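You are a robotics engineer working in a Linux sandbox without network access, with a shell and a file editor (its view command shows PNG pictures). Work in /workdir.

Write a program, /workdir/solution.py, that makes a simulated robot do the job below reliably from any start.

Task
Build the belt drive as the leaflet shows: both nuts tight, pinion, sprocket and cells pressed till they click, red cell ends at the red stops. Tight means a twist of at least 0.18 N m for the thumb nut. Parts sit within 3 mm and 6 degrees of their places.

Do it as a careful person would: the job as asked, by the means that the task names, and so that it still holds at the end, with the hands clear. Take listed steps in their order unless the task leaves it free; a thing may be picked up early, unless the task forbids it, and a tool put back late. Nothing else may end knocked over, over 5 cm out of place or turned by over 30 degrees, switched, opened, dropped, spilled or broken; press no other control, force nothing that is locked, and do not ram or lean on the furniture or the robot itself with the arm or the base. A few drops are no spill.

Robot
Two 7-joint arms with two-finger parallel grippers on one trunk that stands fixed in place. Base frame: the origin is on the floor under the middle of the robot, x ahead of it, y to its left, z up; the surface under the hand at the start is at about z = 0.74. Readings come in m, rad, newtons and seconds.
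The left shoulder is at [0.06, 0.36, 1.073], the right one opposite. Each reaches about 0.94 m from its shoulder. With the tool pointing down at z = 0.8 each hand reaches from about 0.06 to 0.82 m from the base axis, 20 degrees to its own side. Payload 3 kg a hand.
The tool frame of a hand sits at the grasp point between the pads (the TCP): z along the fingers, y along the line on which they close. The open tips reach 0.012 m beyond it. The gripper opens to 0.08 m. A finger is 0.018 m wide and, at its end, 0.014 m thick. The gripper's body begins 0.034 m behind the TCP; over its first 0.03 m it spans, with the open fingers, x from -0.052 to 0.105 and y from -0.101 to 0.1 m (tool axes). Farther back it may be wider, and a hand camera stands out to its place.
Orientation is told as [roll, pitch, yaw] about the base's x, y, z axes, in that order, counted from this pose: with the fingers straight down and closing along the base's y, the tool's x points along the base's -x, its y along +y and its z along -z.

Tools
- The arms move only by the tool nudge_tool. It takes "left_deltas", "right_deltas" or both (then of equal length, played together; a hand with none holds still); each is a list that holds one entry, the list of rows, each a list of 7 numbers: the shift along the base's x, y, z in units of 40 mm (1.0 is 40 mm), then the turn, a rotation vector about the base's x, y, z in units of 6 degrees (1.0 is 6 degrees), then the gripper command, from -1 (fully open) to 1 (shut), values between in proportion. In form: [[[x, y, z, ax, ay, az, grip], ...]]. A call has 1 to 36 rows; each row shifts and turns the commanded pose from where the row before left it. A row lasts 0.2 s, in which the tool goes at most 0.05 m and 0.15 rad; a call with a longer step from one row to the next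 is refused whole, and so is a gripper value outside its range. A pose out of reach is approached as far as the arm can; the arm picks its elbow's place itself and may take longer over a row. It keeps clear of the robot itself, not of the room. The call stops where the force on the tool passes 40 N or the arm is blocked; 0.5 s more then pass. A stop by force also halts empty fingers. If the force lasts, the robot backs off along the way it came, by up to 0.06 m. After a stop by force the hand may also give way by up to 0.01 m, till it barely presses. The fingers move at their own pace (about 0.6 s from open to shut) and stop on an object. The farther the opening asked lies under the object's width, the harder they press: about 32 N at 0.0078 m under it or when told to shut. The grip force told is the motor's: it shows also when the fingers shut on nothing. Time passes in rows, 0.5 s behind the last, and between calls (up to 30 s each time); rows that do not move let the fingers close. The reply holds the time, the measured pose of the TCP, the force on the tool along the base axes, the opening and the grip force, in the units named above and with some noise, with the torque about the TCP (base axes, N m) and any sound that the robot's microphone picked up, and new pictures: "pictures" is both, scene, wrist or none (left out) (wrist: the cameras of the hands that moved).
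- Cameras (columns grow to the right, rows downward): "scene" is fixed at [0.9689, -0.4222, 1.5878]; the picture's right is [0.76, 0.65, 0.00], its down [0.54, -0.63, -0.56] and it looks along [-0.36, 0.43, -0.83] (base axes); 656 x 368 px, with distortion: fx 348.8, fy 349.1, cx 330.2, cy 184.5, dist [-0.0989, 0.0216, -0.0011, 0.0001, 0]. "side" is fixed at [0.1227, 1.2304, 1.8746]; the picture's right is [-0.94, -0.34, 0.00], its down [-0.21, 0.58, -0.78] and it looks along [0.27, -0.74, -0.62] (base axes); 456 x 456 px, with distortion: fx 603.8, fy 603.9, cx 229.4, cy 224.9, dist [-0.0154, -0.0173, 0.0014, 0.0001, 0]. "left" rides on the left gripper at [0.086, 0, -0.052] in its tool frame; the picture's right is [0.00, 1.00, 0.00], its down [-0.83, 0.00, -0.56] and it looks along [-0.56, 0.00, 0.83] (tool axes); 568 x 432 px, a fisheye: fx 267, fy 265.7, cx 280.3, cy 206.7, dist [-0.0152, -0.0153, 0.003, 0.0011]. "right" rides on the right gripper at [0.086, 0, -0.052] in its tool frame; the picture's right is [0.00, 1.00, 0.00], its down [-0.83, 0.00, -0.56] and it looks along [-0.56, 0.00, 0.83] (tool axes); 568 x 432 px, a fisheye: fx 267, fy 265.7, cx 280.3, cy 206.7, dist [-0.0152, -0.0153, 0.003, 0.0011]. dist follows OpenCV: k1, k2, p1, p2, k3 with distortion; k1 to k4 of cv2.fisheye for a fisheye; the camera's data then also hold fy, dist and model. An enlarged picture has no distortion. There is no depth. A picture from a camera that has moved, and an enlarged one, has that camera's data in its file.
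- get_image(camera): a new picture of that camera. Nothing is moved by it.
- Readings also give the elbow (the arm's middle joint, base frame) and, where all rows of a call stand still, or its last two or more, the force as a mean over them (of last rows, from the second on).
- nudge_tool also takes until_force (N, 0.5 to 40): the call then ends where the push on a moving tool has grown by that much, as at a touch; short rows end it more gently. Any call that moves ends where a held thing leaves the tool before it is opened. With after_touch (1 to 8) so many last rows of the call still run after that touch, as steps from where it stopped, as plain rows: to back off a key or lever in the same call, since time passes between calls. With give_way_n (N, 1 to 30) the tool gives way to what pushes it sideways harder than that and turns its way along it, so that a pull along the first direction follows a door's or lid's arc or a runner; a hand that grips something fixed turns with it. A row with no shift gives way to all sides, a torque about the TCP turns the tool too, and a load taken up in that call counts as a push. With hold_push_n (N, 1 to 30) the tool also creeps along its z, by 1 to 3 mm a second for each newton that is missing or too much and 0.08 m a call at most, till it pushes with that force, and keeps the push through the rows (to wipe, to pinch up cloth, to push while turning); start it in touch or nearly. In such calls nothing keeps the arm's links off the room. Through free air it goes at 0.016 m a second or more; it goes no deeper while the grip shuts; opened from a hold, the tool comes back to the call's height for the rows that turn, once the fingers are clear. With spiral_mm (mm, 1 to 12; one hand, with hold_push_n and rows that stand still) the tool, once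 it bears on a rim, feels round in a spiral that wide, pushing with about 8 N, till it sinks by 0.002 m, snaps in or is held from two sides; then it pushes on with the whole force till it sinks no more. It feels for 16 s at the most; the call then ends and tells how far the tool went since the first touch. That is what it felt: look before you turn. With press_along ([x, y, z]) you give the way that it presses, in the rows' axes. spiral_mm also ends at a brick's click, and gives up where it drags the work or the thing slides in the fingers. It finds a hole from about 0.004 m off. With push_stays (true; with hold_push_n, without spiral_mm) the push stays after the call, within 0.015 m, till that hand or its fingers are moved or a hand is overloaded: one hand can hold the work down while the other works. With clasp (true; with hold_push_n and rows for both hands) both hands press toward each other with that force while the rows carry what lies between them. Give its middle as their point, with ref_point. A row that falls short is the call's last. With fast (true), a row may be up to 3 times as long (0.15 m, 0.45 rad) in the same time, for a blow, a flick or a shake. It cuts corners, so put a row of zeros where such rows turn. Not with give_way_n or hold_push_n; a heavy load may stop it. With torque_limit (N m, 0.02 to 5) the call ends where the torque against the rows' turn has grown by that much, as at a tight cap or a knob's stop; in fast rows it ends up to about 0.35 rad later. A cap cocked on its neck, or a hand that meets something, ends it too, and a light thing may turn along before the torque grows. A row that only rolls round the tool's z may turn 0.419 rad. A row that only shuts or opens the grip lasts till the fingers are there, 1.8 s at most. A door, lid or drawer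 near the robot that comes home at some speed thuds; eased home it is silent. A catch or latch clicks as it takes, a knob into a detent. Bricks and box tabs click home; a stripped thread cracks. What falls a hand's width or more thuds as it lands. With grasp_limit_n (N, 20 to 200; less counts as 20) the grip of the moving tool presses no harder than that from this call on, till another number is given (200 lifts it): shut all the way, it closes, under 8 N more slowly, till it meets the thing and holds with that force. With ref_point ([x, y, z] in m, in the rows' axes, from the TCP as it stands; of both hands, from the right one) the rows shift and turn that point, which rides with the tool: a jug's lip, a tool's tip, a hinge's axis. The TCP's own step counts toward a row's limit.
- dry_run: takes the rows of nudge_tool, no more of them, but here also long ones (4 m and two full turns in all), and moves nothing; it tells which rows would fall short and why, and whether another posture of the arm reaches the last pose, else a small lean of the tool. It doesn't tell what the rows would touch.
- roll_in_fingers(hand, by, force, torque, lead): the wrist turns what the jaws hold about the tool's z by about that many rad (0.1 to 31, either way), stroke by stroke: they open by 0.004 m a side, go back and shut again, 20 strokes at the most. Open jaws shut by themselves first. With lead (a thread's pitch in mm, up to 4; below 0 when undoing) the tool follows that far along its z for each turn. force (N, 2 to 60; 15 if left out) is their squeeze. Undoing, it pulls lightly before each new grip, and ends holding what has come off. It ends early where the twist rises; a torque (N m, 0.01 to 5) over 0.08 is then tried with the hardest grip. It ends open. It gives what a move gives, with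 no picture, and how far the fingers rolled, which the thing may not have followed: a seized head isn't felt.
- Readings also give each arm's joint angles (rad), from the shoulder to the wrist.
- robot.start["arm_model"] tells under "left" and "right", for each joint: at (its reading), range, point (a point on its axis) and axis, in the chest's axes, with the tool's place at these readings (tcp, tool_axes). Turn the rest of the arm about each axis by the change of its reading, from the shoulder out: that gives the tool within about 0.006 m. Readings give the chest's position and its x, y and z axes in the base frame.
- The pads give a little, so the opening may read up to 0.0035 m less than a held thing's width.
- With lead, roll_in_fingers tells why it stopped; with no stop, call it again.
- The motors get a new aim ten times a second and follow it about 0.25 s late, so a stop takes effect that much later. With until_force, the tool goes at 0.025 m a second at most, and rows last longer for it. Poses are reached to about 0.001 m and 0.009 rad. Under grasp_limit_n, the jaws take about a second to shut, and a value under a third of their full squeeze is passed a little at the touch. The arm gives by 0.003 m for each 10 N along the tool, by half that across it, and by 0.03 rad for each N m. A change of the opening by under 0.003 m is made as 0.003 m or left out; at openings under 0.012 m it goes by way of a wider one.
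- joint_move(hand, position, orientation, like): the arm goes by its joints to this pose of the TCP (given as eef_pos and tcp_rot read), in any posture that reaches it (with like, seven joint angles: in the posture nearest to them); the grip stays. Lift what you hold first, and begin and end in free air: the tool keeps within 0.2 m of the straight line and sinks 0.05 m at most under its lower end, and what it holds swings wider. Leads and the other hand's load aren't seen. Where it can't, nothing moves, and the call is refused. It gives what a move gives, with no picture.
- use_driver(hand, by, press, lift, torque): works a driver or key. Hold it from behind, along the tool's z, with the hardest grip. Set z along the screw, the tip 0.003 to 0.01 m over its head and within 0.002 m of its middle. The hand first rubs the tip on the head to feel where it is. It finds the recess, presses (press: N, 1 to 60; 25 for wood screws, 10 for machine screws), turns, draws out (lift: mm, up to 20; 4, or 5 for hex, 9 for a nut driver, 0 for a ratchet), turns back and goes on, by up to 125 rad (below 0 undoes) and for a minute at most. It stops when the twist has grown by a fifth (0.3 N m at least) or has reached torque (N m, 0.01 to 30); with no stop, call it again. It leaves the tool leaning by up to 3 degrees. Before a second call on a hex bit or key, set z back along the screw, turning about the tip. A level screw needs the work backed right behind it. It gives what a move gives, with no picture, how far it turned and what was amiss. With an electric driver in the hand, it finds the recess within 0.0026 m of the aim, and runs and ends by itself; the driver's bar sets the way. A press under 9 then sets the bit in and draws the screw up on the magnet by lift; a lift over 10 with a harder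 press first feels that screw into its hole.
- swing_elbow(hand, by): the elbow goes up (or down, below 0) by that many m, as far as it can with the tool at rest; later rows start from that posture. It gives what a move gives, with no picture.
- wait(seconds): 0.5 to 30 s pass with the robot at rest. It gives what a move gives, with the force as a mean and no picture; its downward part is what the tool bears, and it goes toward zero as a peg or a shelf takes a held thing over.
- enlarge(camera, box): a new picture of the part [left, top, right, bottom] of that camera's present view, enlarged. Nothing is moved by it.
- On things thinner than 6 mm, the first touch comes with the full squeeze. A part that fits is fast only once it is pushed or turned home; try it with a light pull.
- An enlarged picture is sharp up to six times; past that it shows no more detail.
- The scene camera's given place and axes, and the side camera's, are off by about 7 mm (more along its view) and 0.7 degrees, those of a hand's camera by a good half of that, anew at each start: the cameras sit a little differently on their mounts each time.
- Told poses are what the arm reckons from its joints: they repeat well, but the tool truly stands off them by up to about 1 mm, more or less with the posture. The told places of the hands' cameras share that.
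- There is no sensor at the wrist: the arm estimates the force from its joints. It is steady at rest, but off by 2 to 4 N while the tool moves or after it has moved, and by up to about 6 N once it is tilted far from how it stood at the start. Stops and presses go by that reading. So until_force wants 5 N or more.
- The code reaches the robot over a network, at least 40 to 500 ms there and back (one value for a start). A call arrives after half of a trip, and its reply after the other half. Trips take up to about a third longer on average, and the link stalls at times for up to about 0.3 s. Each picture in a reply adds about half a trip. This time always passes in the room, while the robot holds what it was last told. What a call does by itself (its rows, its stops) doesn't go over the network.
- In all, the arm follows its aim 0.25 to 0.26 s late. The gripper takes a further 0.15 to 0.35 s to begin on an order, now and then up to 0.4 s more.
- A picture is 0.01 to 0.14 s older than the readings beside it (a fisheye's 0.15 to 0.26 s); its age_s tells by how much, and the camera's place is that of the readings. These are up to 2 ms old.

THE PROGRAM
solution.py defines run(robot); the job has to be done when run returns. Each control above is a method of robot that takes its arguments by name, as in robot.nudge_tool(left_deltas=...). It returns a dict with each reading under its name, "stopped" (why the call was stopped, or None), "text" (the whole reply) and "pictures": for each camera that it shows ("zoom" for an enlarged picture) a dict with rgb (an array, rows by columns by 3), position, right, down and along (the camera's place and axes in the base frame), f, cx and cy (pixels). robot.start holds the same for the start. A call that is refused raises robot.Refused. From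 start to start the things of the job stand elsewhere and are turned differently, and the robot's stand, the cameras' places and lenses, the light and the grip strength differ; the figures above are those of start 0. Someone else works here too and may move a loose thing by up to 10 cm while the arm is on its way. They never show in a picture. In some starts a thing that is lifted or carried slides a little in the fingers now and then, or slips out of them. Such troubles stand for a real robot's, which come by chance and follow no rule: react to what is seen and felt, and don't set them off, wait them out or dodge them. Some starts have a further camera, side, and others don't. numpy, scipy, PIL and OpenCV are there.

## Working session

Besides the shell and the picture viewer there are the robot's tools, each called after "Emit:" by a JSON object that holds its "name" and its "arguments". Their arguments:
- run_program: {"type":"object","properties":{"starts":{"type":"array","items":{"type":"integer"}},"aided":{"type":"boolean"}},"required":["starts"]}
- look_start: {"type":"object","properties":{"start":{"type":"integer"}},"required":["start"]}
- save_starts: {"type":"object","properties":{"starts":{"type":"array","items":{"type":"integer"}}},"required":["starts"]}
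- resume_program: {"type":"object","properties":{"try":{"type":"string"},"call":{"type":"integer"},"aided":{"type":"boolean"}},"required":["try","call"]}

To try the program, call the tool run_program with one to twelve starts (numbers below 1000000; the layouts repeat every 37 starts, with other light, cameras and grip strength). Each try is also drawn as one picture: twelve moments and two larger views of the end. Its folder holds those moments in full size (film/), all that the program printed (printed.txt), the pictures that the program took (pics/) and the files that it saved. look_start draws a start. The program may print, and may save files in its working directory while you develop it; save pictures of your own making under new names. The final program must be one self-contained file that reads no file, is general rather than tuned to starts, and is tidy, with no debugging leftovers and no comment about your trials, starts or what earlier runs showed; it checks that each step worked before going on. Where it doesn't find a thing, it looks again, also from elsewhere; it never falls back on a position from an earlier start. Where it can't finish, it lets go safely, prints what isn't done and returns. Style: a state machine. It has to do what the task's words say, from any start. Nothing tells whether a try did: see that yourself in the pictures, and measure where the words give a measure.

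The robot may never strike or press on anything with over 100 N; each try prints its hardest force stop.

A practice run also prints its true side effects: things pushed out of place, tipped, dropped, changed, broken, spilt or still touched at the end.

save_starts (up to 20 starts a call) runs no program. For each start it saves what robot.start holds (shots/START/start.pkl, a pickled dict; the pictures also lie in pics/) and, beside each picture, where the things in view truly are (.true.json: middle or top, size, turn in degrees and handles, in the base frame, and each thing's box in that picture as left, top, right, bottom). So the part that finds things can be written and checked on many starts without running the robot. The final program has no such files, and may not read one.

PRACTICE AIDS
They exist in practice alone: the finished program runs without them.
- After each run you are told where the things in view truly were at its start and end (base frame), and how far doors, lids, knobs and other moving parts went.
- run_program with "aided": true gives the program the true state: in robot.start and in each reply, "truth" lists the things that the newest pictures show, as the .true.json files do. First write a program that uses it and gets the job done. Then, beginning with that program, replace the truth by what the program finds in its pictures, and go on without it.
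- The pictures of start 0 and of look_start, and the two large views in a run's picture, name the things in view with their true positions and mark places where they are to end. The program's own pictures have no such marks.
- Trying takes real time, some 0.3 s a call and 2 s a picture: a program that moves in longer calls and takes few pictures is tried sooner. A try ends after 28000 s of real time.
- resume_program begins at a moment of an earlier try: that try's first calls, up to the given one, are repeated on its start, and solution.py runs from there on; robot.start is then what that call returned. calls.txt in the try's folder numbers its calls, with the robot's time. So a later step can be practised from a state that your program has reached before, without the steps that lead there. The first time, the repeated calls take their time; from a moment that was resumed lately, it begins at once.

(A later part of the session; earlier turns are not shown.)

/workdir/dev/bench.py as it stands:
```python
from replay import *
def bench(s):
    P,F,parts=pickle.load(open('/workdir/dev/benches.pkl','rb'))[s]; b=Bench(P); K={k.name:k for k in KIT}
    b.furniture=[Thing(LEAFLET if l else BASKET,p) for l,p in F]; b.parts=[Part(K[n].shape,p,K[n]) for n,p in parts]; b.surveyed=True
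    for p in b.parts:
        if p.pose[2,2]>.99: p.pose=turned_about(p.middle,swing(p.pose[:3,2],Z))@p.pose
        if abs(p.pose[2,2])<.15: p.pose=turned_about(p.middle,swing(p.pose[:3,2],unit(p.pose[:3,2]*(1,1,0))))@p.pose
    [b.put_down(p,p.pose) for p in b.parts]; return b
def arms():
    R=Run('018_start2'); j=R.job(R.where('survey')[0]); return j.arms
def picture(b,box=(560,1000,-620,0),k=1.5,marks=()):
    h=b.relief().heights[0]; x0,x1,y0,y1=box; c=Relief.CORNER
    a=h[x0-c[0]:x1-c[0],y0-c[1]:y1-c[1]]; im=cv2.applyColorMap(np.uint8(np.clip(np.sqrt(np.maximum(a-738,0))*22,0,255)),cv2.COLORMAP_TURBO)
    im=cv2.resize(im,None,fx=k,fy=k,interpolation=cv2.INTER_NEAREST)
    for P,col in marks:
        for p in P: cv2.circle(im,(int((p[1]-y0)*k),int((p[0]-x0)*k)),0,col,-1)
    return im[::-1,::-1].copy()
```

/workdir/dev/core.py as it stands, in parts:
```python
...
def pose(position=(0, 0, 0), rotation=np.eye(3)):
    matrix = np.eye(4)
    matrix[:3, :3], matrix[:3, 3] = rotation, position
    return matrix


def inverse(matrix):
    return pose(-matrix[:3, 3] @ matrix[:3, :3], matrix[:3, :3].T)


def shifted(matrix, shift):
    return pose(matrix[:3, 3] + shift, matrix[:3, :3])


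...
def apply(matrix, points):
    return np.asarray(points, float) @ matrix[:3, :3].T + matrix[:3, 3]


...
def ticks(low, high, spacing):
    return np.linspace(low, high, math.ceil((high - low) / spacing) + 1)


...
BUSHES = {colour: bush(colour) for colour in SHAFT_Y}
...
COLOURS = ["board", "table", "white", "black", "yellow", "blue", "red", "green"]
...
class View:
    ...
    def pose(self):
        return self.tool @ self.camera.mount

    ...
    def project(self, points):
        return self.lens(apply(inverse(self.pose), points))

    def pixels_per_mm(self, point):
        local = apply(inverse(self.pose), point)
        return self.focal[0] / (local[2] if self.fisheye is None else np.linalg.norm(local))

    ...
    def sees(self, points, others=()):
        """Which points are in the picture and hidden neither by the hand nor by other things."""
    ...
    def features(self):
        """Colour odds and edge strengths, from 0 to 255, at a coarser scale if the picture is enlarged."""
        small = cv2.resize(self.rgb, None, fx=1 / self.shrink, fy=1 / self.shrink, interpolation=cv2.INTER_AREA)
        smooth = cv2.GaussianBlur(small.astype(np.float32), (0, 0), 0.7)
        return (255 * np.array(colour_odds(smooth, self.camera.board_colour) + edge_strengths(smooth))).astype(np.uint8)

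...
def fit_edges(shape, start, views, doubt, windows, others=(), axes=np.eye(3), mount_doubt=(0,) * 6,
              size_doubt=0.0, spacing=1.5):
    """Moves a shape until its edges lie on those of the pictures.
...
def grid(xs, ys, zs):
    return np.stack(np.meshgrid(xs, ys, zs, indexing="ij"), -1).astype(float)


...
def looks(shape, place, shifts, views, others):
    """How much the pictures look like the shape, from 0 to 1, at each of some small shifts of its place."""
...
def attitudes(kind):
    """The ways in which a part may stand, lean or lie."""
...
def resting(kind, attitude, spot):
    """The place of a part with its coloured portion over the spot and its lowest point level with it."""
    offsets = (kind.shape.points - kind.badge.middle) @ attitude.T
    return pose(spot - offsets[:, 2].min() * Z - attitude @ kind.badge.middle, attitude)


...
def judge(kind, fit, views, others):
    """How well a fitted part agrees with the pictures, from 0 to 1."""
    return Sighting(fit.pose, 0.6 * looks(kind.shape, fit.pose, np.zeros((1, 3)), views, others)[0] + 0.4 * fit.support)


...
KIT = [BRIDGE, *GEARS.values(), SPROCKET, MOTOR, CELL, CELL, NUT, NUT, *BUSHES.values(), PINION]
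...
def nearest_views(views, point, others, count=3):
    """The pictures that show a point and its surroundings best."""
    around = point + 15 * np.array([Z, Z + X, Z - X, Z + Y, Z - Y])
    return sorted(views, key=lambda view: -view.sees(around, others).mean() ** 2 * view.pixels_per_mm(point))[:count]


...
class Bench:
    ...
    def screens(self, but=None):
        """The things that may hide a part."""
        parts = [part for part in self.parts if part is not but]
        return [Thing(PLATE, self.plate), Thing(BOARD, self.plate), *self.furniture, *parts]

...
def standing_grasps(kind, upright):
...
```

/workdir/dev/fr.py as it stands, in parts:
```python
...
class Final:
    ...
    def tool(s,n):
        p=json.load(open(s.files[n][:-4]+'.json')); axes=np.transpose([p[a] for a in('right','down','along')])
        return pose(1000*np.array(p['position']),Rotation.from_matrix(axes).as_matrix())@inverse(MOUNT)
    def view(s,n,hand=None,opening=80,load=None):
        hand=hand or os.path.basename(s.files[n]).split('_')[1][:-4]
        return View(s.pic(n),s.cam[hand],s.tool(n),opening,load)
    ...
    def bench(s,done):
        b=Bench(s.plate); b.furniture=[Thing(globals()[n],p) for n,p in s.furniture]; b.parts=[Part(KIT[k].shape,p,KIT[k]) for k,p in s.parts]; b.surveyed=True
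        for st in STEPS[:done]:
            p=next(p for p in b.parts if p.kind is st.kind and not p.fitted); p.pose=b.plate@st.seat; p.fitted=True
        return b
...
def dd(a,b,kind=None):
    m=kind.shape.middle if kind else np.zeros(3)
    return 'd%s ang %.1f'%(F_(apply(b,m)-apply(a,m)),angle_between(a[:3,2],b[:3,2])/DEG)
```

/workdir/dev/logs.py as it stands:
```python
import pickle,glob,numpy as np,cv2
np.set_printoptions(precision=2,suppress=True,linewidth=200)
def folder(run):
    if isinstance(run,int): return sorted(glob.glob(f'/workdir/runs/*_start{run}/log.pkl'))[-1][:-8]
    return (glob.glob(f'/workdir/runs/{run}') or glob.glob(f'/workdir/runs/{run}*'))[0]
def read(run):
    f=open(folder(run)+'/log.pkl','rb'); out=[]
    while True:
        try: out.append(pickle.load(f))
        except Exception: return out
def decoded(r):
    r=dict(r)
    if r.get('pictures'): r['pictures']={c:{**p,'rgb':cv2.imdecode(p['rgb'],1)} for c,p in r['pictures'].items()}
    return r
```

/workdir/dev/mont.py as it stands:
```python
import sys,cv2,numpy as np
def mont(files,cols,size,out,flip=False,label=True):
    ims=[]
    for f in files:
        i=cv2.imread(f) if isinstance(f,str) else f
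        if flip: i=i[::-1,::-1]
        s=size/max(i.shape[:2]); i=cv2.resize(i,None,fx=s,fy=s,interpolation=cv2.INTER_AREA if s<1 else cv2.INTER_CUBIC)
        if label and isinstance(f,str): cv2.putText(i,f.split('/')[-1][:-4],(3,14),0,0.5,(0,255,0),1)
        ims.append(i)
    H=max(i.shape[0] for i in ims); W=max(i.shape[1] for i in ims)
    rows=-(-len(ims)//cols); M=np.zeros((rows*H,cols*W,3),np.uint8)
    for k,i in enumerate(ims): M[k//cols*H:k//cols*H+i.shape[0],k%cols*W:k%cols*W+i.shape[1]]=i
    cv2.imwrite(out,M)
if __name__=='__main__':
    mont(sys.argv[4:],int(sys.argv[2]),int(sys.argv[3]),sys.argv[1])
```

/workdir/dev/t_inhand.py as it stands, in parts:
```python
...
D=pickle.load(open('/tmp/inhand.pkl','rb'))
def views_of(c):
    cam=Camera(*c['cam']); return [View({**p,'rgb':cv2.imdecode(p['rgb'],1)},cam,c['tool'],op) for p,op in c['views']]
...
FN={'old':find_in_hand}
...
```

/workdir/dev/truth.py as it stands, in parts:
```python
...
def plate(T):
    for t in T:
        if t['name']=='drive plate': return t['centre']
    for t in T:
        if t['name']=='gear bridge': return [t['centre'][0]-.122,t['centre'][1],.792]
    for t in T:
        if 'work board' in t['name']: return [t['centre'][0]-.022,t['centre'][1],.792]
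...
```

```bash
cd /workdir/dev; cat > t_x.py <<'EOF'
from t_inhand import *
for i in (218,15):
    c=D[i]; kind=KIT[c['kind']]; print(i,c['run'],c['n'],c['level'],c['truth'], 'exp axis',c['exp'][:3,2],'tool z',c['tool'][:3,2])
    vs=views_of(c); r=FN['new'](kind,c['exp'],vs,c['level']); print(r.score,dd(c['exp'],r.pose,kind), 'world axis',(c['tool']@r.pose)[:3,2])
f=Final('028_start253'); kind=BUSHES['white']
g=next(iter([g for g in standing_grasps(kind,True) if g.lean==0 and g.cost==0])); exp0=inverse(g.tool)
for dx,dz in((0,0),(.7,0),(-.7,0),(0,.7),(0,-.7),(.7,.7),(-1,-1),(1.2,1.2)):
    exp=shifted(exp0,(dx,0,dz)); r=FN['new'](kind,exp,[f.view(n,'left',11) for n in (300,305)],True); print(dx,dz,'%.2f'%r.score,dd(exp0,r.pose,kind))
EOF
python3 t_x.py
```

```text
218 026_start195 408 True {'name': 'white gear', 'centre': [0.685, -0.03, 0.845], 'size': [0.047, 0.047, 0.016], 'yaw': -53.0, 'tilt': 18, 'foot_top_z': [0.828, 0.863]} exp axis [-0.11 -0.01 -0.99] tool z [ 0.05  0.11 -0.99]
0.3937572502316052 d(2.7,-0.0,-1.4) ang 20.8 world axis [0.13 0.32 0.94]
15 023_start157 142 False {'name': 'cell', 'centre': [0.618, -0.012, 0.795], 'size': [0.05, 0.014, 0.014], 'yaw': -89.0, 'tilt': 135, 'foot_top_z': [0.783, 0.806]} exp axis [-0.94  0.    0.34] tool z [ 0.36 -0.34 -0.87]
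0.8291923480323693 d(5.1,0.6,-2.0) ang 3.3 world axis [ 0.02 -1.   -0.05]
0 0 0.56 d(-0.6,0.8,-0.9) ang 0.3
0.7 0 0.53 d(-0.2,0.8,-1.2) ang 0.3
-0.7 0 0.57 d(-1.1,0.8,-0.6) ang 0.3
0 0.7 0.53 d(-0.9,0.8,-0.6) ang 0.3
0 -0.7 0.56 d(-0.3,0.8,-1.1) ang 0.3
0.7 0.7 0.53 d(-0.5,0.8,-1.0) ang 0.3
-1 -1 0.57 d(-0.8,0.8,-0.7) ang 0.3
1.2 1.2 0.52 d(1.2,0.8,-2.1) ang 0.3
```

```bash
cd /workdir/dev; cat ../runs/028_start234/printed.txt | cut -c1-200; cat pm.py; cat > t_x.py <<'EOF'
from fr import *
f=Final('028_start234'); print(f.plate[:3,3])
for n in f.nums:
    if 330<n<520: t=f.tool(n); print(n,os.path.basename(f.files[n])[4:-4],F_(t[:3,3]),F_(t[:3,2]*10),end=' | ')
EOF
python3 t_x.py
```

```text
Done: press the first cell in.
Done: press the second cell in.
Done: set the motor in its well.
Done: press the pinion on.
Trouble in 'aim': the left arm was stopped: stopped in row 13 (left hand): the held thing left the tool; the commanded pose is now the measured one.
There seems to be no way to take the white bush.
The white bush is no longer where it was.
The white bush is not on its seat.
There seems to be no way to take the white bush.
The white bush is not on its seat.
There seems to be no way to take the white bush.
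There seems to be no way to take the white bush.
The white bush is not on its seat.
The white bush is no longer where it was.
The white bush is not to be found.
Not done: put the white bush on.
Not done: put the yellow bush on.
Not done: put the blue bush on.
Not done: put the white gear on.
Not done: put the yellow gear on.
Not done: put the blue gear on.
Not done: put the bridge on.
Not done: tighten the first nut.
Not done: tighten the second nut.
Not done: press the sprocket on.
# pm.py run first last out [cols size]
import glob,os,sys,cv2,numpy as np
def mont(run,a,b,out,cols=6,size=260):
    fs=[f for f in sorted(glob.glob('/workdir/runs/'+run+'/pics/*.png'),key=lambda f:int(os.path.basename(f).split('_')[0])) if a<=int(os.path.basename(f).split('_')[0])<=b]
    ims=[]
    for f in fs:
        im=cv2.imread(f); h,w=im.shape[:2]; s=size/max(h,w); im=cv2.resize(im,None,fx=s,fy=s,interpolation=cv2.INTER_AREA)
        c=np.zeros((size,size,3),np.uint8); c[:im.shape[0],:im.shape[1]]=im[:size,:size]
        cv2.putText(c,os.path.basename(f)[:-4],(3,14),0,0.5,(255,0,255),2); ims.append(c)
    while len(ims)%cols: ims.append(np.zeros((size,size,3),np.uint8))
    cv2.imwrite('/workdir/pics/'+out,np.vstack([np.hstack(ims[i:i+cols]) for i in range(0,len(ims),cols)])); print(len(fs))
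if __name__=='__main__': mont(sys.argv[1],int(sys.argv[2]),int(sys.argv[3]),sys.argv[4],*map(int,sys.argv[5:]))
[658.2   94.09 761.  ]
347 zoom (684.1,151.7,826.2) (-0.0,0.0,-10.0) | 350 zoom (683.0,152.6,825.3) (0.0,0.0,-10.0) | 353 zoom (701.9,412.6,824.4) (0.1,0.4,-10.0) | 357 zoom (753.2,392.2,803.5) (0.2,0.4,-10.0) | 368 left (597.8,147.4,929.7) (0.0,0.0,-10.0) | 370 left (667.0,227.4,899.5) (-2.1,0.0,-9.8) | 372 left (667.5,67.6,900.8) (-2.1,0.1,-9.8) | 376 zoom (844.6,256.2,796.5) (0.0,0.0,-10.0) | 379 zoom (845.3,257.6,890.2) (0.1,0.0,-10.0) | 381 left (831.4,248.8,930.1) (-0.0,0.1,-10.0) | 383 left (806.5,333.1,899.3) (-2.1,0.0,-9.8) | 385 left (789.4,194.3,899.0) (-2.1,-0.0,-9.8) | 388 zoom (847.0,297.2,795.6) (-0.0,0.0,-10.0) | 391 zoom (846.5,298.4,869.5) (0.0,-0.0,-10.0) | 396 zoom (682.4,120.2,816.5) (0.0,-0.0,-10.0) | 399 zoom (683.4,119.4,817.0) (0.0,-0.0,-10.0) | 401 left (378.6,154.6,930.3) (-0.0,0.0,-10.0) | 405 left (458.1,424.9,929.7) (-0.1,-0.0,-10.0) | 407 left (678.3,473.7,929.9) (-0.0,0.0,-10.0) | 409 left (753.8,324.8,899.7) (-4.2,0.1,-9.1) | 412 left (725.3,141.0,909.7) (-4.2,0.0,-9.1) | 414 left (637.8,154.7,920.7) (0.0,0.0,-10.0) | 416 left (617.5,94.6,900.2) (2.6,-0.1,-9.7) | 419 right (378.9,33.7,931.0) (0.0,0.0,-10.0) | 421 right (459.5,-237.4,932.1) (0.1,0.0,-10.0) | 423 right (679.9,-286.0,931.0) (-0.0,-0.0,-10.0) | 425 right (731.0,-148.6,901.8) (-4.2,-0.0,-9.1) | 427 right (668.2,4.5,911.1) (-4.2,-0.0,-9.1) | 429 right (639.2,33.6,921.2) (-0.1,-0.0,-10.0) | 432 right (618.8,93.4,902.0) (2.6,-0.0,-9.6) | 436 zoom (832.2,198.1,797.4) (-0.0,-0.0,-10.0) | 439 zoom (830.9,196.6,869.3) (0.0,0.0,-10.0) | 442 left (826.1,188.7,929.9) (0.0,-0.0,-10.0) | 444 left (801.2,279.4,899.4) (-2.1,0.0,-9.8) | 446 left (776.8,144.3,899.5) (-2.1,0.1,-9.8)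 | 450 zoom (683.1,119.9,817.2) (-0.0,0.0,-10.0) | 453 zoom (684.7,120.8,816.3) (0.0,0.0,-10.0) | 455 left (378.4,153.4,929.4) (0.0,0.0,-10.0) | 457 left (458.3,424.3,929.7) (-0.1,-0.0,-10.0) | 459 left (678.7,472.3,929.4) (0.0,-0.0,-10.0) | 461 left (753.3,324.3,900.5) (-4.2,0.1,-9.1) | 463 left (724.6,141.5,909.8) (-4.3,0.0,-9.0) | 466 left (636.9,153.0,919.6) (0.0,0.0,-10.0) | 468 left (617.9,93.8,901.4) (2.6,-0.0,-9.7) | 472 right (378.9,32.8,930.8) (0.0,-0.0,-10.0) | 474 right (458.0,-237.0,931.5) (0.0,0.0,-10.0) | 476 right (680.2,-286.4,931.5) (-0.0,-0.0,-10.0) | 478 right (731.2,-148.8,900.9) (-4.2,0.0,-9.1) | 480 right (668.1,4.4,911.2) (-4.2,0.0,-9.1) | 482 right (638.8,34.2,921.4) (0.0,-0.0,-10.0) | 484 right (618.8,93.7,901.6) (2.5,-0.0,-9.7) | 489 zoom (831.1,194.2,797.7) (-0.0,0.0,-10.0) | 492 zoom (830.2,193.7,867.3) (0.1,0.0,-10.0) | 494 left (831.2,185.5,930.7) (0.1,0.0,-10.0) | 496 left (801.6,276.9,900.0) (-2.1,0.0,-9.8) | 498 left (777.0,143.9,899.2) (-2.1,-0.0,-9.8) | 502 zoom (706.5,-7.9,813.6) (-0.0,-0.0,-10.0) | 505 zoom (706.6,-6.7,813.2) (0.0,-0.0,-10.0) | 508 right (666.9,-3.5,931.7) (-0.0,0.0,-10.0) | 510 right (736.2,-82.7,901.1) (-2.1,0.1,-9.8) | 512 right (694.7,49.9,901.2) (-2.0,0.0,-9.8) | 516 zoom (685.5,120.3,819.2) (-0.0,0.1,-10.0) | 519 zoom (684.7,121.0,818.5) (0.0,-0.1,-10.0) | 
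```

```bash
cd /workdir/dev; cat > t_x.py <<'EOF'
from fr import *
ims=[]
for run,ns,P in (('028_start234',(368,370,372,412,414,416),(648,171,774)),('028_start253',None,None)):
    f=Final(run)
    if ns is None:
        P=apply(f.plate,(19,15,13)); ns=[n for n in f.nums if n>365 and 'zoom' not in f.files[n]]
        ns=sorted(ns,key=lambda n:-f.view(n).pixels_per_mm(P)*f.view(n).sees(P[None])[0])[:6]; print(ns)
    row=[]
    for n in ns:
        v=f.view(n); u=v.project(np.array(P,float)); im=cv2.getRectSubPix(v.rgb,(130,130),tuple(map(float,u))); im=cv2.resize(im,(260,260),interpolation=cv2.INTER_CUBIC)[:,:,::-1].copy()
        cv2.putText(im,str(n)+' %.1f'%v.pixels_per_mm(np.array(P,float)),(3,14),0,0.5,(255,0,255),2); row.append(im)
    ims.append(np.hstack(row))
cv2.imwrite('/workdir/pics/x.png',np.vstack(ims))
EOF
python3 t_x.py
```

```text
[376, 374, 407, 493, 432, 470]
```

View /workdir/pics/x.png

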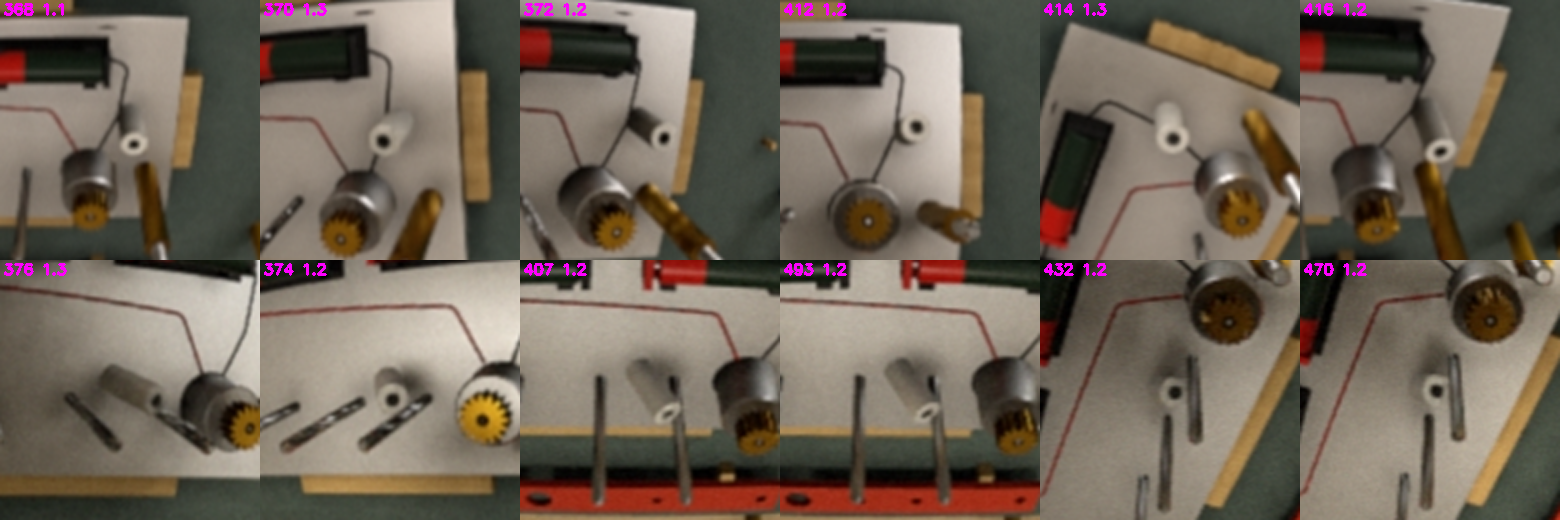

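```bash
cd /workdir/dev; cat > t_white.py <<'EOF'
from fr import *
import time
def flat_attitudes(kind):
    return [a for a in attitudes(kind) if min(abs(a[2,2]),1-abs(a[2,2]))<1e-6]
def sweep(b,kind,views,top=8):
    others=b.screens(); steps=ticks(-10,10,2); shifts=grid(steps,steps,[0]).reshape(-1,3); found=[]
    for spot in apply(b.plate,grid(ticks(-48,48,20),ticks(-90,90,20),[0]).reshape(-1,3)):
        vs=nearest_views(views,spot,others)
        for a in flat_attitudes(kind):
            p=resting(kind,a,spot); s=looks(kind.shape,p,shifts,vs,others); found.append((s.max(),shifted(p,shifts[s.argmax()]),vs))
    found.sort(key=lambda x:-x[0]); return found[:top]
if __name__=='__main__':
  for run,ns,P in (('028_start234',(368,370,372),(-10,78,13)),('028_start234',(412,414,416,427,429,432),(-10,78,13)),('028_start253',(372,374,376),(19,15,13)),('028_start253',(407,432,470),(19,15,13))):
    f=Final(run); b=f.bench(4); kind=BUSHES['white']; b.parts=[p for p in b.parts if p.kind is not kind]
    views=[f.view(n) for n in ns]; t=time.time(); res=sweep(b,kind,views); print(run,ns,'%.1fs'%(time.time()-t),len(flat_attitudes(kind)))
    for s,p,vs in res:
        fit=fit_edges(kind.shape,p,vs,(2,2,1,0,0,0.1),(2,1.5,1,.6,.6),b.screens()); j=judge(kind,fit,vs,b.screens())
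        print('  looks %.2f judge %.2f sup %.2f'%(s,j.score,fit.support),F_(apply(inverse(b.plate)@fit.pose,kind.shape.middle)),F_(fit.pose[:3,2]))
EOF
python3 t_white.py
```

```text
028_start234 (368, 370, 372) 6.2s 12
  looks 0.57 judge 0.43 sup 0.27 (-56.0,-37.6,5.8) (-0.2,-1.0,0.0)
  looks 0.54 judge 0.44 sup 0.33 (-55.1,-78.5,4.7) (-0.0,-1.0,0.0)
  looks 0.54 judge 0.45 sup 0.29 (-55.8,27.2,4.6) (-0.1,1.0,0.0)
  looks 0.53 judge 0.43 sup 0.34 (-55.9,-2.0,5.7) (-0.1,-1.0,0.0)
  looks 0.52 judge 0.42 sup 0.30 (-55.6,52.5,5.7) (-0.1,1.0,0.0)
  looks 0.51 judge 0.43 sup 0.26 (-55.9,33.8,6.0) (-0.1,-1.0,0.0)
  looks 0.51 judge 0.44 sup 0.26 (-55.8,-44.4,4.9) (-0.2,-1.0,0.0)
  looks 0.51 judge 0.44 sup 0.33 (-55.1,-78.5,4.7) (-0.0,-1.0,0.0)
028_start234 (412, 414, 416, 427, 429, 432) 6.8s 12
  looks 0.54 judge 0.40 sup 0.26 (-57.2,35.3,1.7) (-0.0,1.0,0.0)
  looks 0.53 judge 0.38 sup 0.22 (-55.7,-49.0,6.8) (-0.1,-1.0,0.0)
  looks 0.52 judge 0.37 sup 0.29 (-55.7,-21.9,4.3) (-0.2,-1.0,0.0)
  looks 0.52 judge 0.40 sup 0.29 (-57.2,43.0,3.4) (-0.0,1.0,0.0)
  looks 0.50 judge 0.31 sup 0.21 (-58.2,-46.3,5.9) (0.4,0.9,0.0)
  looks 0.50 judge 0.44 sup 0.34 (-57.3,24.0,1.9) (-0.0,-1.0,0.0)
  looks 0.50 judge 0.33 sup 0.18 (-57.9,-46.6,4.9) (-0.2,1.0,0.0)
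  looks 0.49 judge 0.40 sup 0.25 (52.1,-91.1,5.4) (-0.2,1.0,0.0)
028_start253 (372, 374, 376) 6.2s 12
  looks 0.59 judge 0.40 sup 0.28 (51.7,80.7,5.6) (0.0,1.0,0.0)
  looks 0.57 judge 0.40 sup 0.28 (51.6,80.5,6.0) (-0.0,-1.0,0.0)
  looks 0.54 judge 0.47 sup 0.41 (51.6,89.6,6.1) (-0.0,-1.0,0.0)
  looks 0.54 judge 0.48 sup 0.38 (-54.3,25.5,4.7) (-0.1,-1.0,0.0)
  looks 0.53 judge 0.44 sup 0.39 (-53.7,-2.9,5.0) (-0.1,1.0,0.0)
  looks 0.52 judge 0.32 sup 0.21 (50.1,78.9,6.1) (0.4,-0.9,0.0)
  looks 0.52 judge 0.48 sup 0.40 (-54.2,27.2,4.9) (-0.1,1.0,0.0)
  looks 0.51 judge 0.45 sup 0.40 (-54.2,-2.9,5.1) (-0.1,-1.0,0.0)
028_start253 (407, 432, 470) 6.4s 12
  looks 0.61 judge 0.60 sup 0.59 (51.0,90.0,7.2) (-0.0,1.0,0.0)
  looks 0.59 judge 0.59 sup 0.59 (51.2,89.8,6.6) (-0.0,-1.0,0.0)
  looks 0.54 judge 0.38 sup 0.32 (-53.0,-77.6,5.5) (0.0,-1.0,0.0)
  looks 0.52 judge 0.47 sup 0.38 (-54.9,-21.1,4.1) (-0.1,-1.0,0.0)
  looks 0.51 judge 0.44 sup 0.42 (-52.9,-3.4,7.2) (-0.1,-1.0,0.0)
  looks 0.51 judge 0.36 sup 0.23 (51.4,-78.0,4.9) (0.0,1.0,0.0)
  looks 0.50 judge 0.44 sup 0.40 (-53.5,-3.3,6.4) (-0.1,1.0,0.0)
  looks 0.50 judge 0.40 sup 0.29 (-54.5,-78.6,4.6) (-0.1,1.0,0.0)
```

```bash
cd /workdir/dev; cat > t_white.py <<'EOF'
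from fr import *
import time,copy,sys
def flat_attitudes(kind):
    return [a for a in attitudes(kind) if min(abs(a[2,2]),1-abs(a[2,2]))<1e-6]
def bare(b,view):
    """only the bare plate"""
    pts=apply(b.plate,grid(ticks(-59,59,1),ticks(-101,101,1),[0.5]).reshape(-1,3))
    seen=view.sees(pts,b.screens()); k=int(np.ceil(view.pixels_per_mm(b.plate[:3,3])*1.6))
    m=np.zeros(view.rgb.shape[:2],np.uint8); u=np.rint(view.project(pts[seen])).astype(int); m[u[:,1],u[:,0]]=1
    m=cv2.erode(cv2.dilate(m,np.ones((k,k))),np.ones((3*k,3*k))).astype(np.float32)
    rgb=view.rgb.astype(np.float32); s=2.5*k
    bg=cv2.GaussianBlur(rgb*m[...,None],(0,0),s)/(cv2.GaussianBlur(m,(0,0),s)[...,None]+1e-6)
    soft=(cv2.GaussianBlur(m,(0,0),k/3)*m)[...,None]
    v=copy.copy(view); v.__dict__.pop('features',None)
    v.rgb=np.clip(160*(1+soft*(rgb/(bg+1)-1)),0,255).astype(np.uint8); return v
def sweep(b,kind,views,top=6):
    others=b.screens(); steps=ticks(-10,10,2); shifts=grid(steps,steps,[0]).reshape(-1,3); found=[]
    for spot in apply(b.plate,grid(ticks(-48,48,20),ticks(-90,90,20),[0]).reshape(-1,3)):
        vs=nearest_views(views,spot,others,6)
        for a in flat_attitudes(kind):
            p=resting(kind,a,spot); s=looks(kind.shape,p,shifts,vs,others); found.append((s.max(),shifted(p,shifts[s.argmax()]),vs))
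    found.sort(key=lambda x:-x[0]); return found[:top]
if __name__=='__main__':
  ims=[]
  for run,ns,P in (('028_start234',(368,370,372),(-10,78,13)),('028_start234',(412,414,416,427,429,432),(-10,78,13)),('028_start253',(372,374,376),(19,15,13)),('028_start253',(407,432,470),(19,15,13))):
    f=Final(run); b=f.bench(4); kind=BUSHES['white']; b.parts=[p for p in b.parts if p.kind is not kind]
    views=[bare(b,f.view(n)) for n in ns]; ims.append(np.hstack([v.rgb[:360,60:500,::-1] for v in views[:3]]))
    for v in views: v.features[:len(COLOURS)]=0
    t=time.time(); res=sweep(b,kind,views); print(run,ns,'%.1fs'%(time.time()-t),len(flat_attitudes(kind)))
    for s,p,vs in res:
        fit=fit_edges(kind.shape,p,vs,(2,2,1,0,0,0.1),(2,1.5,1,.6,.6),b.screens()); j=judge(kind,fit,vs,b.screens())
        print('  looks %.2f judge %.2f sup %.2f'%(s,j.score,fit.support),F_(apply(inverse(b.plate)@fit.pose,kind.shape.middle)),F_(fit.pose[:3,2]))
  cv2.imwrite('/workdir/pics/x.png',np.vstack(ims))
EOF
python3 t_white.py
```

```text
028_start234 (368, 370, 372) 6.6s 12
  looks 0.34 judge 0.44 sup 0.57 (-10.0,78.0,11.9) (0.0,0.0,1.0)
  looks 0.27 judge 0.44 sup 0.57 (-10.0,78.0,12.0) (0.0,0.0,1.0)
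  looks 0.24 judge 0.27 sup 0.37 (4.3,66.5,7.0) (0.8,-0.6,0.0)
  looks 0.23 judge 0.27 sup 0.34 (5.4,69.8,6.2) (-0.9,0.3,0.0)
  looks 0.21 judge 0.27 sup 0.35 (0.3,60.1,5.0) (0.4,-0.9,0.0)
  looks 0.21 judge 0.29 sup 0.39 (0.3,59.8,5.6) (0.3,-0.9,0.0)
028_start234 (412, 414, 416, 427, 429, 432) 12.3s 12
  looks 0.31 judge 0.39 sup 0.49 (-9.5,77.2,12.2) (0.0,0.0,1.0)
  looks 0.23 judge 0.38 sup 0.48 (-9.5,77.6,11.9) (0.0,0.0,1.0)
  looks 0.23 judge 0.26 sup 0.33 (8.1,71.4,4.8) (-1.0,0.3,0.0)
  looks 0.22 judge 0.25 sup 0.32 (6.7,66.7,7.0) (0.8,-0.6,0.0)
  looks 0.21 judge 0.23 sup 0.30 (8.3,72.0,5.8) (1.0,0.0,0.0)
  looks 0.20 judge 0.19 sup 0.24 (-0.8,72.2,7.2) (-0.7,0.7,0.0)
028_start253 (372, 374, 376) 6.0s 12
  looks 0.24 judge 0.28 sup 0.34 (19.7,18.7,11.3) (0.0,0.0,1.0)
  looks 0.24 judge 0.28 sup 0.35 (19.8,18.8,11.2) (0.0,0.0,1.0)
  looks 0.23 judge 0.28 sup 0.35 (19.8,18.8,11.2) (0.0,0.0,1.0)
  looks 0.22 judge 0.28 sup 0.35 (19.7,18.7,11.3) (0.0,0.0,1.0)
  looks 0.21 judge 0.28 sup 0.39 (24.0,9.3,6.1) (-1.0,0.3,0.0)
  looks 0.21 judge 0.33 sup 0.48 (-28.9,1.0,4.0) (1.0,-0.0,0.0)
028_start253 (407, 432, 470) 6.1s 12
  looks 0.23 judge 0.28 sup 0.34 (18.6,20.7,12.7) (0.0,0.0,1.0)
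  looks 0.23 judge 0.28 sup 0.34 (20.3,20.7,11.7) (0.0,0.0,1.0)
  looks 0.22 judge 0.28 sup 0.34 (18.6,20.7,12.7) (0.0,0.0,1.0)
  looks 0.22 judge 0.28 sup 0.34 (18.6,20.7,12.7) (0.0,0.0,1.0)
  looks 0.22 judge 0.25 sup 0.35 (-34.0,-56.5,6.5) (1.0,-0.1,0.0)
  looks 0.21 judge 0.27 sup 0.45 (-25.1,34.8,6.1) (1.0,-0.1,0.0)
```

View /workdir/pics/x.png

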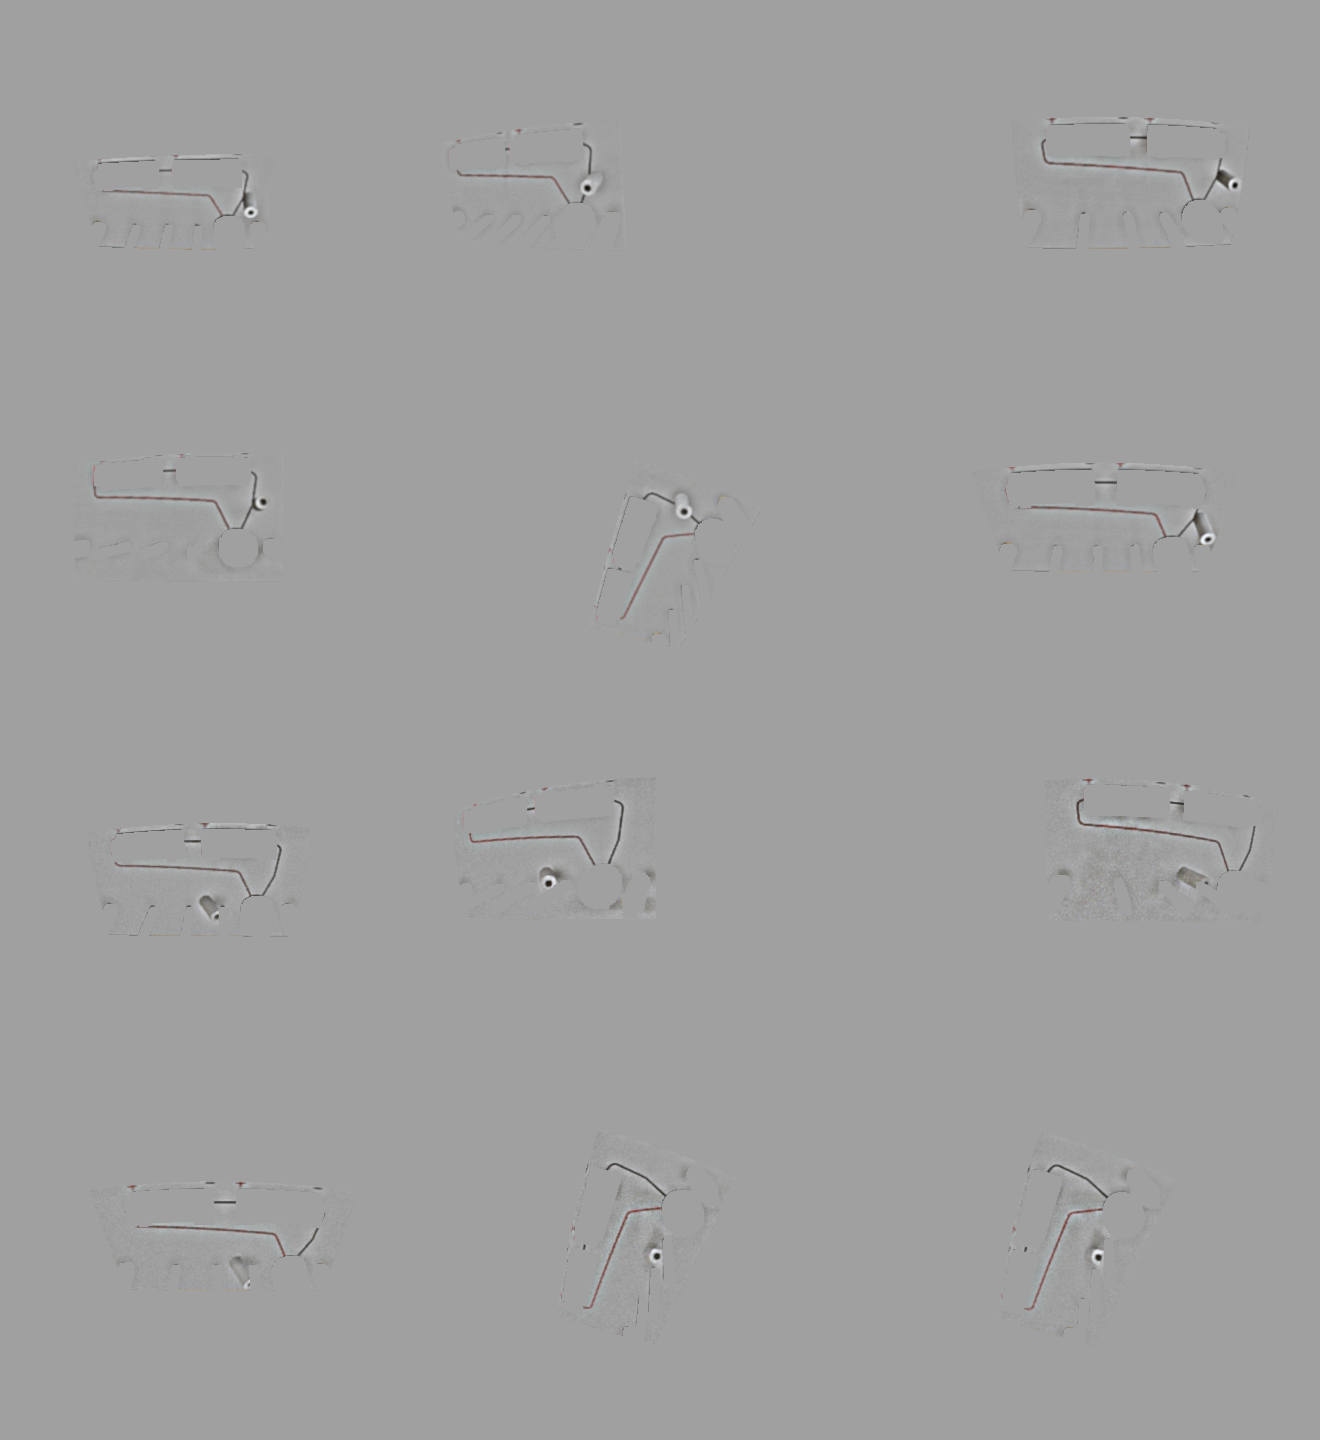

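```bash
cd /workdir/dev; cat t_slips.py; cat mk.sh; grep -n "def \|^class " bench.py | head -50; ls ../runs | wc -l; df -h /workdir | tail -1
```

```text
from logs import *
import glob,numpy as np
for d in sorted(glob.glob('/workdir/runs/0[12]*_*')):
    try: L=read(d.split('/')[-1])
    except Exception as e: continue
    rolls=[]
    for i,(n,k,r,*_) in enumerate(L):
        t=r.get('text','')
        if 'left the tool' in t:
            h='left' if 'left_deltas' in k else 'right'
            j=max(j for j in range(i) if L[j][0]=='nudge_tool' and h+'_deltas' in L[j][1] and L[j][1][h+'_deltas'][0][-1][6]<.99)
            print(d.split('/')[-1],i,'SLIP t+%.0f'%(r['time_s']-L[j+1][2]['time_s']),'w %.0f'%(1e3*L[j+1][2][h+'_width']),np.round(np.array(L[j+1][2][h+'_eef_pos'])*1e3),np.round(np.array(r[h+'_eef_pos'])*1e3),[x for x in t.splitlines() if x.startswith('heard')])
        if n=='roll_in_fingers' and k['by']>5: rolls.append(' '.join(x.split(':',1)[1][-22:] for x in t.splitlines() if x.startswith(('fingers rolled','stopped:'))))
    if rolls: print(d.split('/')[-1],'   ',' |'.join(rolls))
#!/bin/bash
# mk.sh [python line appended]
cd /workdir && python3 dev/build.py && cat dev/core.py dev/rec.py > solution.py && echo "$1" >> solution.py && cat dev/core.py dev/rec.py > dev/full.py && python3 -c "import solution" && echo built
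2:def bench(s):
9:def arms():
11:def picture(b,box=(560,1000,-620,0),k=1.5,marks=()):
129
/dev/vda        252G  8.2G   74G  11% /
```

```bash
cd /workdir/dev; cat rec.py; cat replay.py; cat build.py ed.py
```

```text
# ---- development only: record everything
import pickle, time, sys, io, os, glob
class Recorder:
    def __init__(s, robot):
        s.robot, s.start, s.Refused, s.n, s.t0 = robot, robot.start, robot.Refused, 0, time.time()
        s.f = open('log.pkl', 'wb'); s.put('start', {}, robot.start)
    def put(s, name, k, r):
        r = dict(r)
        if r.get('pictures'): r['pictures'] = {c: {**p, 'rgb': cv2.imencode('.jpg', np.asarray(p['rgb']), [cv2.IMWRITE_JPEG_QUALITY, 97, cv2.IMWRITE_JPEG_SAMPLING_FACTOR, cv2.IMWRITE_JPEG_SAMPLING_FACTOR_444])[1]} for c, p in r['pictures'].items()}
        pickle.dump((name, k, r, time.time() - s.t0, time.process_time()), s.f); s.f.flush()
    def __getattr__(s, name):
        def call(**k):
            r = getattr(s.robot, name)(**k); s.n += 1; s.put(name, k, r); return r
        return call
def _consts():
    d = {'kind:' + k.name: k for k in KIT}; d.update({'shape:' + k.name: k.shape for k in KIT}); d.update({f'step{i}': s for i, s in enumerate(STEPS)})
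    d.update(LEAFLET=LEAFLET, BASKET=BASKET, PLATE=PLATE)
    d.update({'class:' + n: c for n, c in globals().items() if isinstance(c, type) and c.__module__ == __name__})
    return d
def freeze(job):
    names = {id(v): k for k, v in _consts().items()}; names[id(job.link.robot)] = 'robot'
    class P(pickle.Pickler):
        def persistent_id(s, o): return names.get(id(o))
    job.link.readings.pop('pictures', None)
    for a in job.arms: a.picture = {**a.picture, 'rgb': np.broadcast_to(np.uint8(0), np.shape(a.picture['rgb']))[:, :, :0]}
    b = io.BytesIO(); P(b).dump(job); return b.getvalue()
def thaw(data, robot):
    d = _consts(); d['robot'] = robot
    class U(pickle.Unpickler):
        def persistent_load(s, k): return d[k]
    return U(io.BytesIO(data)).load()
def _f(v): return '(' + ','.join('%.1f' % x for x in np.ravel(v)) + ')'
def _tilt(T): return angle_between(T[:3, 2], Z) / DEG
def _diff(shape, a, b): return _f(apply(a, shape.middle) - apply(b, shape.middle)) + ' rot' + _f(rotation_vector(a[:3, :3] @ b[:3, :3].T) / DEG)
def spy(owner, name, show):
    get = owner.get if isinstance(owner, dict) else lambda n: getattr(owner, n)
    f = get(name)
    def g(*a, **k):
        r = f(*a, **k); t = show(r, *a, **k)
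        if t: print('     ', t, flush=True)
        return r
    if isinstance(owner, dict): owner[name] = g
    else: setattr(owner, name, g)
def _after(l, c, k, r):
    h = k['hand']
    if c == 'joint_move': return 'straighten %s %s' % (h, _f(r[h + '_joint angles']))
    t = l.robot.get_image(camera=h).get('truth') or [] if 'truth' in l.robot.start else []
    p = np.array(r[h + '_eef_pos']) * 1e3
    return 'roll %s %s %s' % (_f(p), ' '.join(x[-28:] for x in r['text'].splitlines() if x.startswith(('fingers', 'stopped', 'heard'))), [(_f(np.array(x['centre']) * 1e3), x.get('yaw'), x.get('tilt')) for x in t if x['name'] == 'thumb nut' and x['centre'][2] > .8])
def instrument():
    G = globals()
    if __name__ != 'full':
        import builtins
        spyfile = open('spy.txt', 'w')
        def both(*a, **k):
            builtins.print(*a, file=spyfile, flush=True)
            if not a[0].startswith(('[', ' ', 'Done')): builtins.print(' '.join(map(str, a))[:220])
        G['print'] = both
    spy(Link, 'call', lambda r, l, c, **k: c in ('roll_in_fingers', 'joint_move') and _after(l, c, k, r))
    spy(Bench, 'find_again', lambda r, b, p, v: 'seen %s %.2f at %s tilt %.1f moved %s' % (p.kind.name, r.score, _f(apply(inverse(b.plate) @ r.pose, p.shape.middle)), _tilt(r.pose), _f(apply(r.pose, p.shape.middle) - p.middle)))
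    spy(Bench, 'find_on_seat', lambda r, b, st, seat, v: 'seated? %.2f %s' % (r.score, _diff(st.kind.shape, r.pose, seat)))
    spy(Bench, 'measure_seat', lambda r, b, st, v: 'seat ' + _diff(st.kind.shape, r, b.plate @ st.seat))
    spy(Bench, 'find_parts', lambda r, b, *a, **k: 'missing %s' % [k.name for k in b.missing()])
    spy(Bench, 'find_on_top', lambda r, b, *a, **k: 'on top: missing %s' % [k.name for k in b.missing()])
    spy(G, 'find_in_hand', lambda r, k, e, *a: 'in hand %.2f %s' % (r.score, _diff(k.shape, r.pose, e)))
    spy(G, 'calibrate', lambda r, *a: 'plate %s %.2f' % (_f(r.pose[:3, 3]), r.support))
    for _n in ('plan_pick', 'plan_push'): spy(G, _n, lambda r, *a, **k: len(a) > 4 and (r.arm and ('' if r.push is None else 'PUSH ' + _f(r.push)) + 'plan %s cost %.1f lean %.0f skew %.0f tilt %.0f st %.0f' % (r.arm.name, r.cost, r.grasp.lean, r.grasp.skew / DEG, 180 - _tilt(r.pick), r.arm.posture(r.pick)[0]) or 'no plan'))
    spy(Arm, 'feel_towards', lambda r, a, *g, **k: r and 'touch, off by %s' % _f(a.pose[:3, 3] - g[-1][:3, 3]))
    spy(Arm, 'push_down', lambda r, a, f, *g, **k: 'push %s %s z %.1f clicks %d %s' % (f, k, a.pose[2, 3], a.link.clicks, r['stopped'] or ''))
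    out = open('states.pkl', 'wb')
    for name in STATES:
        def wrap(f):
            @functools.wraps(f)
            def g(job):
                rec = job.link.robot
                print('[%d] %s t%.0f' % (rec.n, f.__name__, job.link.readings['time_s']), flush=True)
                pickle.dump((rec.n, f.__name__, freeze(job)), out); out.flush()
                return f(job)
            return g
        setattr(Job, name, wrap(getattr(Job, name)))
STATES = [n for n in 'find_plate survey search_for_part choose_part inspect pick_up set_down aim insert release press tighten verify recover finish push_out regrip look_near_by look_all_over look_on_top'.split() if hasattr(Job, n)]
def states(folder):
    f = open(folder + '/states.pkl', 'rb'); out = []
    while True:
        try: out.append(pickle.load(f))
        except Exception: return out
def run(robot):
    rec = Recorder(robot); instrument()
    if RESUME:
        folder, n, name = RESUME[:3]
        data = [d for k, s, d in states(glob.glob('/workdir/runs/' + folder)[0]) if k == n and s == name][-1]
        job = thaw(data, rec); job.link.readings.update(robot.start)
        if len(RESUME) > 3: job.steps = job.steps[:RESUME[3]]
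        job.run(getattr(job, name))
    else:
        job = Job(rec); job.steps = job.steps[:NSTEPS] if isinstance(NSTEPS, int) else [STEPS[i] for i in NSTEPS]; job.run(job.find_plate)
    if TWIST and not job.steps and 'truth' in robot.start: twist_test(job)
def twist_test(job):
    arm = job.arms[0]
    tools = np.array([job.bench.plate @ in_row(POST_Y, 79) @ pose(rotation=attitude_of(0 * Z, a * DEG)) for a in (90, -90, 0)]); T = tools[arm.strain(tools).argmin()]
    yaw = lambda: [x['yaw'] for x in job.link.robot.get_image(camera=arm.name)['truth'] if x['name'] == 'thumb nut' and abs(x['centre'][1] * 1e3 - T[1, 3]) < 9]
    arm.set_fingers(36); job.pilot.approach(arm, shifted(T, 25 * Z), T); out = [yaw()]
    for by, tq in ((2, 0.18), (2, 0.4)):
        t = job.link.robot.roll_in_fingers(hand=arm.name, by=by, lead=math.copysign(1, by), torque=tq, force=60); job.link.readings.update(t)
        print('TW', by, tq, yaw(), ' | '.join(x[:150] for x in t['text'].splitlines() if x.startswith(('fingers', 'stopped', 'heard'))))
        arm.asked_opening = arm.opening
    print('TW0', out); arm.set_fingers(36); arm.move(shifted(arm.pose, 30 * Z)); job.pilot.park(arm)
TWIST = False
NSTEPS = 99
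RESUME = None
def plan_for(arms, bench, parts, step, spoiled):
    p = min((plan_pick(arms, bench, part, step, spoiled) for part in parts), key=lambda p: p.cost)
    return min(p, plan_push(arms, bench, p.part, step, spoiled), key=lambda p: p.cost) if p.cost > 25 else p
import full, functools
from full import *
from full import _f as F_,_diff as D_,_tilt as T_
from logs import *
from mont import mont
class Run:
    """a recorded try: its states and the pictures taken in each"""
    def __init__(s,run):
        s.dir=folder(run); s.name=s.dir.split('/')[-1]; s.L=read(run); s.S=states(s.dir)
    def job(s,k): return thaw(s.S[k][2],None)
    def where(s,name): return [k for k,x in enumerate(s.S) if x[1]==name]
    def views(s,k,job=None):
        job=job or s.job(k); n0=s.S[k][0]; n1=s.S[k+1][0] if k+1<len(s.S) else len(s.L)-1; out=[]
        for n,kw,r,*_ in s.L[n0+1:n1+1]:
            job.link.readings.update(r)
            if n in('enlarge','get_image'):
                a=next(a for a in job.arms if a.name==kw['camera']); p=decoded(r)['pictures']; v=a.view(p.get('zoom') or p[a.name]); v.arm=a; out.append(v)
        return job,out
def draw(v,things,col=(255,0,255),sp=1.5):
    im=v.rgb[:,:,::-1].copy()
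    for n,(shape,T) in enumerate(things):
        P,_,_=shape.outline(apply(inverse(T),v.eye),sp); P=apply(T,P); P=P[v.sees(P)]
        for a in v.project(P): cv2.circle(im,tuple(np.int32(a*16)),22,[col,(0,255,0),(0,255,255)][n%3],-1,cv2.LINE_AA,4)
    return im
import glob,sys
out=sys.argv[1] if len(sys.argv)>1 else '/workdir/dev/core.py'
open(out,'w').write(''.join(open(f).read() for f in sorted(glob.glob('/workdir/src/[0-9]*.py'))).rstrip()+'\n')
def sub(f,a,b):
    f='/workdir/src/'+f; import glob; f=glob.glob(f+'*')[0]
    s=open(f).read(); assert s.count(a)==1,(f,a,s.count(a)); open(f,'w').write(s.replace(a,b))
```

```bash
cd /workdir/dev; python3 t_slips.py | grep SLIP | cut -c1-130
```

```text
018_start19 436 SLIP t+3 w 13 [538. -99. 772.] [542. -95. 863.] []
018_start19 532 SLIP t+4 w 24 [801. 295. 764.] [780. 271. 855.] []
018_start19 592 SLIP t+2 w 24 [794. 281. 766.] [795. 280. 778.] []
018_start2 65 SLIP t+10 w 13 [ 716. -272.  766.] [562. -36. 825.] []
018_start2 654 SLIP t+81 w 24 [822. 190. 765.] [599. 138. 858.] ['heard: thud']
023_start164 552 SLIP t+49 w 24 [795. 236. 768.] [583. 202. 870.] []
023_start170 597 SLIP t+5 w 19 [ 555. -287.  769.] [ 675. -103.  882.] ['heard: thud']
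023_start177 64 SLIP t+6 w 13 [ 858. -110.  766.] [ 528. -129.  818.] []
023_start179 216 SLIP t+4 w 11 [739. 314. 775.] [696. 201. 866.] []
025_start149 80 SLIP t+11 w 25 [781.  92. 767.] [684.  92. 857.] []
026_start185 764 SLIP t+23 w 24 [682. -46. 840.] [ 636. -141.  865.] []
026_start185 861 SLIP t+39 w 24 [690.  76. 843.] [582. 196. 862.] []
026_start185 951 SLIP t+24 w 24 [601.  10. 851.] [577. -95. 863.] []
026_start185 1028 SLIP t+5 w 24 [662.  86. 849.] [637. -12. 884.] []
026_start185 1179 SLIP t+8 w 24 [672.  64. 841.] [680.  29. 880.] []
026_start221 577 SLIP t+1 w 24 [698. 272. 767.] [698. 273. 779.] []
027_start231 495 SLIP t+3 w 13 [ 679. -227.  782.] [ 678. -227.  855.] []
027_start231 707 SLIP t+5 w 24 [836. 137. 758.] [667.  92. 841.] []
027_start240 619 SLIP t+8 w 24 [844. 175. 757.] [578. 224. 778.] []
027_start242 147 SLIP t+3 w 13 [ 640. -274.  763.] [ 637. -264.  842.] []
```

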